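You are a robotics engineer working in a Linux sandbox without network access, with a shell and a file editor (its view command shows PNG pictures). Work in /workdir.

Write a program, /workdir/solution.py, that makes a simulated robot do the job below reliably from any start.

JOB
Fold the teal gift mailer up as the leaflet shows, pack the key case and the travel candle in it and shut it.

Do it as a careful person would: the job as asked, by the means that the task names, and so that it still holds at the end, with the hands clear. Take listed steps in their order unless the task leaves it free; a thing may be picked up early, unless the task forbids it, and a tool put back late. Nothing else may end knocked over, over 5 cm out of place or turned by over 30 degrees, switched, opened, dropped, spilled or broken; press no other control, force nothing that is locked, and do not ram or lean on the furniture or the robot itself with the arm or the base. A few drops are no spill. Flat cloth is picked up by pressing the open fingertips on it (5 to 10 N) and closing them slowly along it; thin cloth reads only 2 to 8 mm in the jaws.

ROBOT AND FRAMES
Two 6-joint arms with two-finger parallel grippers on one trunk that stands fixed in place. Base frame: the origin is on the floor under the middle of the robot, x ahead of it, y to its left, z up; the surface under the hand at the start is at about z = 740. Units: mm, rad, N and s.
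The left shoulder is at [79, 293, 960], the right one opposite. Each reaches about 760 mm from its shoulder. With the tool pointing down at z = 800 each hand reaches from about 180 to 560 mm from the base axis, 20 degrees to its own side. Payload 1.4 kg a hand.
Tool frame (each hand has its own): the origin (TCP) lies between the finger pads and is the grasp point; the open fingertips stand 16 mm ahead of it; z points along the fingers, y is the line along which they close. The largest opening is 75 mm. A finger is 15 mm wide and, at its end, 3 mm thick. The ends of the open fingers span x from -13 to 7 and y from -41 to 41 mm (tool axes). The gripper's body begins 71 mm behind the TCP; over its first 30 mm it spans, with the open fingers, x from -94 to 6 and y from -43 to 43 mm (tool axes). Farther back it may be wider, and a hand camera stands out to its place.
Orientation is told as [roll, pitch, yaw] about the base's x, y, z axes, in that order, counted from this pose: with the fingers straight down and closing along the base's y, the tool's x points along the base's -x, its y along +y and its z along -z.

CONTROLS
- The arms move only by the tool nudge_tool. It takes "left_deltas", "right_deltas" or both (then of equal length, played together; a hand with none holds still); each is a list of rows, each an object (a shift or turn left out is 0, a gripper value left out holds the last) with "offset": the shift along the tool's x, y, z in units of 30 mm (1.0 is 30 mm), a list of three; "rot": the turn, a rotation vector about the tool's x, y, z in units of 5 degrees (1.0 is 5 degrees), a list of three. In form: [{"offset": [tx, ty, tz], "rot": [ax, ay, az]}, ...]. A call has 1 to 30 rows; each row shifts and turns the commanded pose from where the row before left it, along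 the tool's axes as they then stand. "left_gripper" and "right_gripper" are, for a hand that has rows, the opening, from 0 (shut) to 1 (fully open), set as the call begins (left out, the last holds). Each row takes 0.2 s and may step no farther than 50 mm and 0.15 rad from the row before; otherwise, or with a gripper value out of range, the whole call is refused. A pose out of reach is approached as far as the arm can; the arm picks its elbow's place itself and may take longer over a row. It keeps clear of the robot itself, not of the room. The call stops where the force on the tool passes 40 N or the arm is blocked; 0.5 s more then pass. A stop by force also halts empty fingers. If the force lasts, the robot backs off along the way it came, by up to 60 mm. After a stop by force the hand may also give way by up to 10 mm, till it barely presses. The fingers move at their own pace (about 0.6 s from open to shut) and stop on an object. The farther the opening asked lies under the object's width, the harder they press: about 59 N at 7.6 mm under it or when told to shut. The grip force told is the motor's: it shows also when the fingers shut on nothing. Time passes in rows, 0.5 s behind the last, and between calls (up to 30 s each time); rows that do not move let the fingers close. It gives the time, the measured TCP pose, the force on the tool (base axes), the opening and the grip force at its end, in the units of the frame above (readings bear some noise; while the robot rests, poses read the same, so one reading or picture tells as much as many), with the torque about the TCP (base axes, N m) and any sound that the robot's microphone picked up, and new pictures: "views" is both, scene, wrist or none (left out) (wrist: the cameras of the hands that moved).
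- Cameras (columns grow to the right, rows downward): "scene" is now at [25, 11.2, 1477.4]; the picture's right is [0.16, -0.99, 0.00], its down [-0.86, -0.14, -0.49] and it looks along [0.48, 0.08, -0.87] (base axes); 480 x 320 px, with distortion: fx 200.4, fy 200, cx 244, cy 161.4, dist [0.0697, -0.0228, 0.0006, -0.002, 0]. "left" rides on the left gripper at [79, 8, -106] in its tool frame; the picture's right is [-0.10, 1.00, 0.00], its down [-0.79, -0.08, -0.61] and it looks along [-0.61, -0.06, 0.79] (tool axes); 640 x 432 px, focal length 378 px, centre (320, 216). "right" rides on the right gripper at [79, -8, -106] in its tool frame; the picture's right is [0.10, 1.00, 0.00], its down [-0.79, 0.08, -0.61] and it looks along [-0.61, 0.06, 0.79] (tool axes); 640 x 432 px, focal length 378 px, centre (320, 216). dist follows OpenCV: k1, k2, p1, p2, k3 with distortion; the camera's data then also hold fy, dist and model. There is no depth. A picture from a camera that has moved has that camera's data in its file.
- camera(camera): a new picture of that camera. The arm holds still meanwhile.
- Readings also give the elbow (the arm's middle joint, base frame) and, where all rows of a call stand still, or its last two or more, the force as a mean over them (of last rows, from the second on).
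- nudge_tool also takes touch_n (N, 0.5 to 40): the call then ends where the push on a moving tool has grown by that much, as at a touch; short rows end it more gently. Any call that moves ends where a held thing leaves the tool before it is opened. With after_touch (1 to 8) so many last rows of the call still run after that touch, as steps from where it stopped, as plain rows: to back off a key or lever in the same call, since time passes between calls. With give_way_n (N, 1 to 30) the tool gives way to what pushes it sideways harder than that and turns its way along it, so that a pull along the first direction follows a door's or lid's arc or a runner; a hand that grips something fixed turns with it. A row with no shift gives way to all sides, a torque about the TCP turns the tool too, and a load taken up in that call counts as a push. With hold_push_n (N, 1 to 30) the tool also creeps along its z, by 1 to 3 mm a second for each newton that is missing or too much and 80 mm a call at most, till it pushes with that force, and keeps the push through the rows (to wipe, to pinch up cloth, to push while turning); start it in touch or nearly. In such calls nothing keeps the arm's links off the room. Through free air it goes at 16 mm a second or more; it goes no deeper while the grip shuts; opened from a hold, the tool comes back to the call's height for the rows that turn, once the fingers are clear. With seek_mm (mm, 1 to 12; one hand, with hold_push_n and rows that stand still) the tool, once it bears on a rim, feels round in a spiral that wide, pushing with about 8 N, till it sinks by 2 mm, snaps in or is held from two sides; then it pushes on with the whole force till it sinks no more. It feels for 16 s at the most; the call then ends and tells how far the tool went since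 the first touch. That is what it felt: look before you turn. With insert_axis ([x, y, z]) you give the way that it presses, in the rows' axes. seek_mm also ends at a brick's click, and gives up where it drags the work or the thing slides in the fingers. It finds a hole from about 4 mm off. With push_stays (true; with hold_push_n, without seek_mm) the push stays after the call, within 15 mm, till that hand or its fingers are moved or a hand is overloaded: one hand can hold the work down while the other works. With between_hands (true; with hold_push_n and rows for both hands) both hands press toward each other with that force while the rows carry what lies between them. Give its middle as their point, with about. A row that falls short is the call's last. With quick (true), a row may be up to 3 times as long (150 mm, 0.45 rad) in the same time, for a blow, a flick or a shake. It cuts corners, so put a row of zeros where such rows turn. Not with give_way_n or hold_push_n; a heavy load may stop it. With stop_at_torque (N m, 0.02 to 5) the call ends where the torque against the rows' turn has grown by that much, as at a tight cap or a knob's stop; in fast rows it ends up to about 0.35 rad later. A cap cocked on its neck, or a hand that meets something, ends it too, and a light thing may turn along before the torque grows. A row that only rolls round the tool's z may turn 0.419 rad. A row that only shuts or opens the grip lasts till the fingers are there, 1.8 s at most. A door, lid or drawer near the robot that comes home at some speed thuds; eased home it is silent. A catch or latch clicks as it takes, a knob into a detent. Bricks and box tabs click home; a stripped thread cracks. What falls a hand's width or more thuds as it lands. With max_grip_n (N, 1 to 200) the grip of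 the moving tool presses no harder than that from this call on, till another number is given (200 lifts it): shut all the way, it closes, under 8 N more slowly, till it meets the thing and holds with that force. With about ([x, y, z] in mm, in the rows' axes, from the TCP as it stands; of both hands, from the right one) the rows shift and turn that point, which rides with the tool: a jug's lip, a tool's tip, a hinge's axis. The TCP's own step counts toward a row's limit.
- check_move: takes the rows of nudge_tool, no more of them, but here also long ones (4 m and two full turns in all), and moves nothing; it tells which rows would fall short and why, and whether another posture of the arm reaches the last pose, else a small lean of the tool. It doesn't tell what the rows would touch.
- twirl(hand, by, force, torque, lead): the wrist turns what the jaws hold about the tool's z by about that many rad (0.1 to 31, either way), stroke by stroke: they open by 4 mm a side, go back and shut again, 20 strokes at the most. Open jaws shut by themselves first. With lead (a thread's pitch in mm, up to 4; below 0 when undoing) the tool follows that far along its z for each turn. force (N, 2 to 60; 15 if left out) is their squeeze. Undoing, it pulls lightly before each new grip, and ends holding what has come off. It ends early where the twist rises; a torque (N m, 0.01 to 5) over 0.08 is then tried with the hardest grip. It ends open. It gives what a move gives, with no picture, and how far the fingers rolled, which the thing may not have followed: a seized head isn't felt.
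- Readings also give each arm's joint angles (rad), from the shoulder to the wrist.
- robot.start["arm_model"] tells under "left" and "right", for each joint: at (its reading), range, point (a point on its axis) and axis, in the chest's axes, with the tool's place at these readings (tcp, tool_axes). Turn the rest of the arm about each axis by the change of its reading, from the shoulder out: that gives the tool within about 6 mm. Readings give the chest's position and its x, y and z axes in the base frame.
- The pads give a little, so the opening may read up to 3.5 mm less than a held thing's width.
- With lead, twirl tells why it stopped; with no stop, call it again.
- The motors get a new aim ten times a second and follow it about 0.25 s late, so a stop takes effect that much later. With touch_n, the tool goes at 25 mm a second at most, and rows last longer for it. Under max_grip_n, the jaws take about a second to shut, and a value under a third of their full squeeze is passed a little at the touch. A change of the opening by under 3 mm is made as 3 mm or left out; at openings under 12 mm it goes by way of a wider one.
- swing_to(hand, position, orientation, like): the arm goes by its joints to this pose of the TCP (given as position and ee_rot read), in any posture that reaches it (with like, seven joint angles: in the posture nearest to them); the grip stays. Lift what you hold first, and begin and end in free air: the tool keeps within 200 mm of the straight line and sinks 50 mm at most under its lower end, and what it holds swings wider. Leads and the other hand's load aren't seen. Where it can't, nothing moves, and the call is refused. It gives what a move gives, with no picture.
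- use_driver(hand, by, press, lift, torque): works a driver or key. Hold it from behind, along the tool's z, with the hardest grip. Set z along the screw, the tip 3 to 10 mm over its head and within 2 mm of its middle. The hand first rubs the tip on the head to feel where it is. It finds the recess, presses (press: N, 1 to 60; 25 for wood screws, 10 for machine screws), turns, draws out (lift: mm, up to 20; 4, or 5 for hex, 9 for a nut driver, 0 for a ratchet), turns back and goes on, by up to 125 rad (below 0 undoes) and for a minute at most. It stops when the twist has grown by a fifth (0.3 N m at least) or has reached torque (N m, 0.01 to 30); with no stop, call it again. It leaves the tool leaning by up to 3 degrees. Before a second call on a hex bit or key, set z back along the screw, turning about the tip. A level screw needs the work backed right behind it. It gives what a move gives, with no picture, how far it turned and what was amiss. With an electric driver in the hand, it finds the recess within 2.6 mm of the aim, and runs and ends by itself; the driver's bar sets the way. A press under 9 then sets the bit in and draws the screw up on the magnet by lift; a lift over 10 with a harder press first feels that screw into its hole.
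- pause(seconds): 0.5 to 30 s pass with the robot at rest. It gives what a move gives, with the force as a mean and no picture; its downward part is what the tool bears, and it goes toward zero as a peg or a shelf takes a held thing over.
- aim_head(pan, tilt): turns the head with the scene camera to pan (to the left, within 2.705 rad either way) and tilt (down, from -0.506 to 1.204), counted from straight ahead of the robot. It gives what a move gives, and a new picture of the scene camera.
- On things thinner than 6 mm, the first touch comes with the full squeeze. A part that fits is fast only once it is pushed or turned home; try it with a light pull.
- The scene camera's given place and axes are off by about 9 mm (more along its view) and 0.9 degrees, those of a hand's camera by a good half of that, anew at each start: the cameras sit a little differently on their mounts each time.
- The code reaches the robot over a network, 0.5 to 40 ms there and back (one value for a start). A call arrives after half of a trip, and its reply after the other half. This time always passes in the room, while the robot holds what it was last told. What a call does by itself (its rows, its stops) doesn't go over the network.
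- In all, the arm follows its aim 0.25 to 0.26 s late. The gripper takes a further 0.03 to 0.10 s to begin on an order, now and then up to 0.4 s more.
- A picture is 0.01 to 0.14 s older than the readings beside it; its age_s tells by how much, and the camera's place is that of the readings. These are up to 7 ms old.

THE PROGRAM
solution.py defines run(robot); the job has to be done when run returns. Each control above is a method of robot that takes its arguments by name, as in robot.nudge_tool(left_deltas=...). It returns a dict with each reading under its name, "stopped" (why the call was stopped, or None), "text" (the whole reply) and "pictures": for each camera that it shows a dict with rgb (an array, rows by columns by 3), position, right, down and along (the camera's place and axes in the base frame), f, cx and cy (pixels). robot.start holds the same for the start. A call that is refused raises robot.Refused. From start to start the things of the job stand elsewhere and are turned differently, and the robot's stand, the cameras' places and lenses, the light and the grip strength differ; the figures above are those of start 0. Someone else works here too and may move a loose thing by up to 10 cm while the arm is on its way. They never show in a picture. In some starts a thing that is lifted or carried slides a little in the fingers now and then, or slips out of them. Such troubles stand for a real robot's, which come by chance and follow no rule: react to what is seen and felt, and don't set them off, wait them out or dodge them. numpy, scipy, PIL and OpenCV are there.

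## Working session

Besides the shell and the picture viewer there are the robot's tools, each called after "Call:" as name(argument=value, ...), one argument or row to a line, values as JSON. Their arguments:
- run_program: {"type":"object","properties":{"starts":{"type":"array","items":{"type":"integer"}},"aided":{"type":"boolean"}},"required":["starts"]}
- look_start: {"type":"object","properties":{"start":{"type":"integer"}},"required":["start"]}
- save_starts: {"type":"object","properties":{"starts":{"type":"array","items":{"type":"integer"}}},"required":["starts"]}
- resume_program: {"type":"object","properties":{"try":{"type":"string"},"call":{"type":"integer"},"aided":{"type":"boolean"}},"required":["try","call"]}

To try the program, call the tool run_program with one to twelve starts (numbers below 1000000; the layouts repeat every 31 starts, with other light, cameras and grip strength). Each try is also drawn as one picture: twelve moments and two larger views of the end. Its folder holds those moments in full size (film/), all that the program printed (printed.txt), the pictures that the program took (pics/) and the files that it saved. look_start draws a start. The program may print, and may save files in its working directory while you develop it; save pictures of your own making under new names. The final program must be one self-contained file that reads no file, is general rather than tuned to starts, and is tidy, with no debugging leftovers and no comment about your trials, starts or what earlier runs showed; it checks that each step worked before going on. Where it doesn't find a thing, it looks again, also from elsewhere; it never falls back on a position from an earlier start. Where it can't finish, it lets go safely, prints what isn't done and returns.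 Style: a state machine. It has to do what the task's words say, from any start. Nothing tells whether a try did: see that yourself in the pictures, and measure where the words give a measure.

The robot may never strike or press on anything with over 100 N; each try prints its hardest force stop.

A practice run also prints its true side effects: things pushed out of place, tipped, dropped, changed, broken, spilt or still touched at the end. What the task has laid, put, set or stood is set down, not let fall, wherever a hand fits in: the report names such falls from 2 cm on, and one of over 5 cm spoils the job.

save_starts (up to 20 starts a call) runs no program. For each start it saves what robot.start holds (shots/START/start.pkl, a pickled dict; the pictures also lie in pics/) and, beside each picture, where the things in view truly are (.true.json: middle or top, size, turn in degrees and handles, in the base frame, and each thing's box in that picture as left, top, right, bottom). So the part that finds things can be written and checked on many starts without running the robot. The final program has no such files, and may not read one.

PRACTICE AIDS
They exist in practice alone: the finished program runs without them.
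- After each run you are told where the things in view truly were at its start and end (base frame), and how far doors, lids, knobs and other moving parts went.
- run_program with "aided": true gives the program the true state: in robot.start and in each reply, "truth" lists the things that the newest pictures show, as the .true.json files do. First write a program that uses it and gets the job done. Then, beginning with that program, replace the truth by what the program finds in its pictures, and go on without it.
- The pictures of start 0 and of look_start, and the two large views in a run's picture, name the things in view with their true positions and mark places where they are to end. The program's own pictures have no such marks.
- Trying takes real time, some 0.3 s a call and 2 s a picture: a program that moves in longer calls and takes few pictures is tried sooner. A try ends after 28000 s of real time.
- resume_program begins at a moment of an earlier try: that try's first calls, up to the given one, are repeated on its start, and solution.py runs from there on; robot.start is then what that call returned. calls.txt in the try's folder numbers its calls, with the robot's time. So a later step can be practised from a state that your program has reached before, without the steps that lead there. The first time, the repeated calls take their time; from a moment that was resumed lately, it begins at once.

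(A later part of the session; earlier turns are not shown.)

View /workdir/v/ends.png

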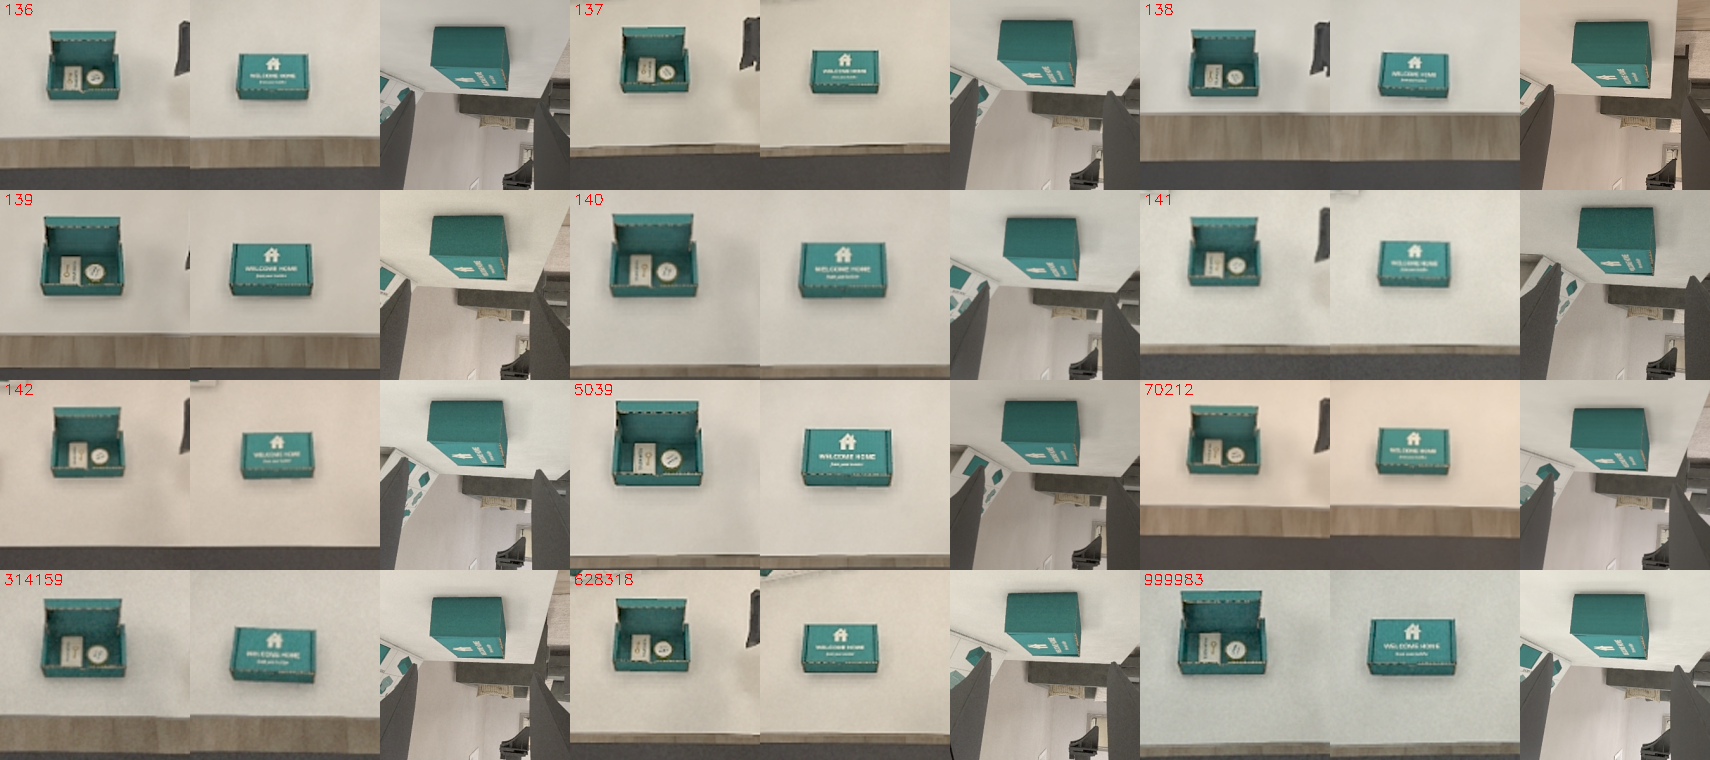

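View /workdir/v/a.png

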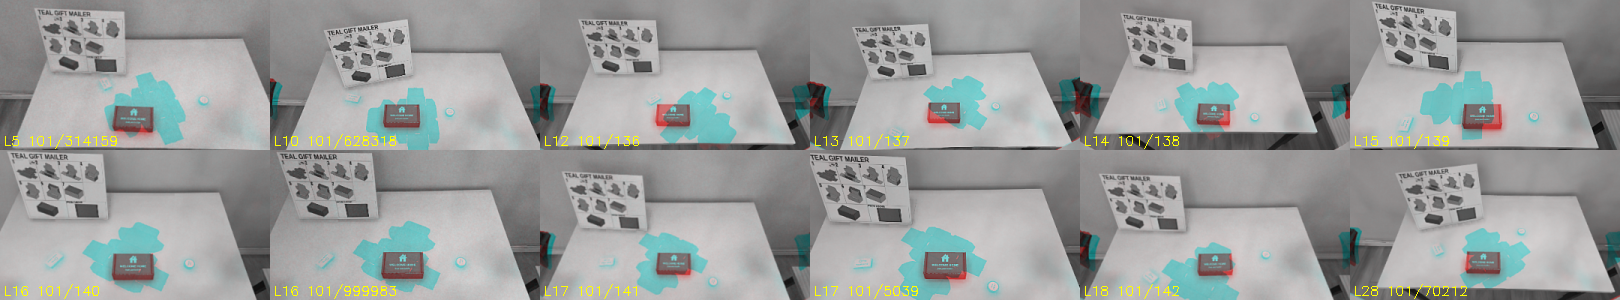

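```bash
cd /workdir && sed -n 1,40p solution.py; echo ...; tail -22 solution.py; echo; grep -nE "open\(|pickle|imread|imwrite|truth|trace|TODO|start [0-9]|layout [0-9]|np\.load|__file__" solution.py; grep -c "print(" solution.py; grep -n "print(" solution.py | cut -c1-150; cmp solution.py runs/101_start999983/solution.py && echo same-as-tested
```

```text
"""Folds the gift mailer as its leaflet shows, packs the travel candle and the key case in it and shuts it.

The flat blank is found with the scene camera and serves as a target for calibrating both arms and all cameras.
From then on a model of the mailer's panels is fitted to a picture after each fold, which checks that fold and
tells the hands where the next one is. The order of the work is the state machine at the end of this file.
"""
import re
from collections import Counter, namedtuple
from itertools import product

import numpy as np
import cv2
from scipy.ndimage import map_coordinates
from scipy.optimize import least_squares
from scipy.spatial.transform import Rotation

# ---------------------------------------------------------------- geometry
# Lengths are in mm and angles in degrees, joint angles of the arms in rad.

TABLE = 740.0
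SIDE = {'left': 1, 'right': -1}
DOWN = np.diag([-1.0, 1.0, -1.0])
SQUARE = np.array([(1, 1), (-1, 1), (-1, -1), (1, -1)])


def vec(*a):
    return np.array(a, float)


def unit(v):
    return v / (np.linalg.norm(v, axis=-1, keepdims=True) + 1e-12)


def turn(v):
    """Rotation matrix of a rotation vector in degrees."""
    return cv2.Rodrigues(np.radians(np.asarray(v, float)))[0]


def turn_of(R):
    """Rotation vector in degrees of a rotation matrix."""
...
        expect(self.angles['tuck'] > 35, 'the tuck flap is not folded')
        return 'shut'

    def shut(self):
        if self.angles['lid'] < 25 and apart(self.place, vec(*SHUT_AT, -90)) > 35:
            self.hold_wall(self.right, SHUT_AT)
            self.release_wall(self.right)
            self.hands_off()
            self.look_over('lid', 'tuck')
        if self.angles['lid'] < 64:
            self.tuck_in(self.left)
        elif self.angles['lid'] < 86:
            self.press_lid(self.left)
        self.hands_aside()
        self.look_over('lid')
        self.play(self.aside(self.right))
        expect(self.angles['lid'] > 85, 'the lid is not shut')
        return 'done'


def run(robot):
    Machine(robot).run()

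3
1767:                print('Not done:', '; '.join(STATES[name].work for name in list(STATES)[list(STATES).index(state):]))
1774:                print('%s: %s' % (STATES[state].work, trouble))
1777:        print('The mailer is folded, packed and shut.')
same-as-tested
```

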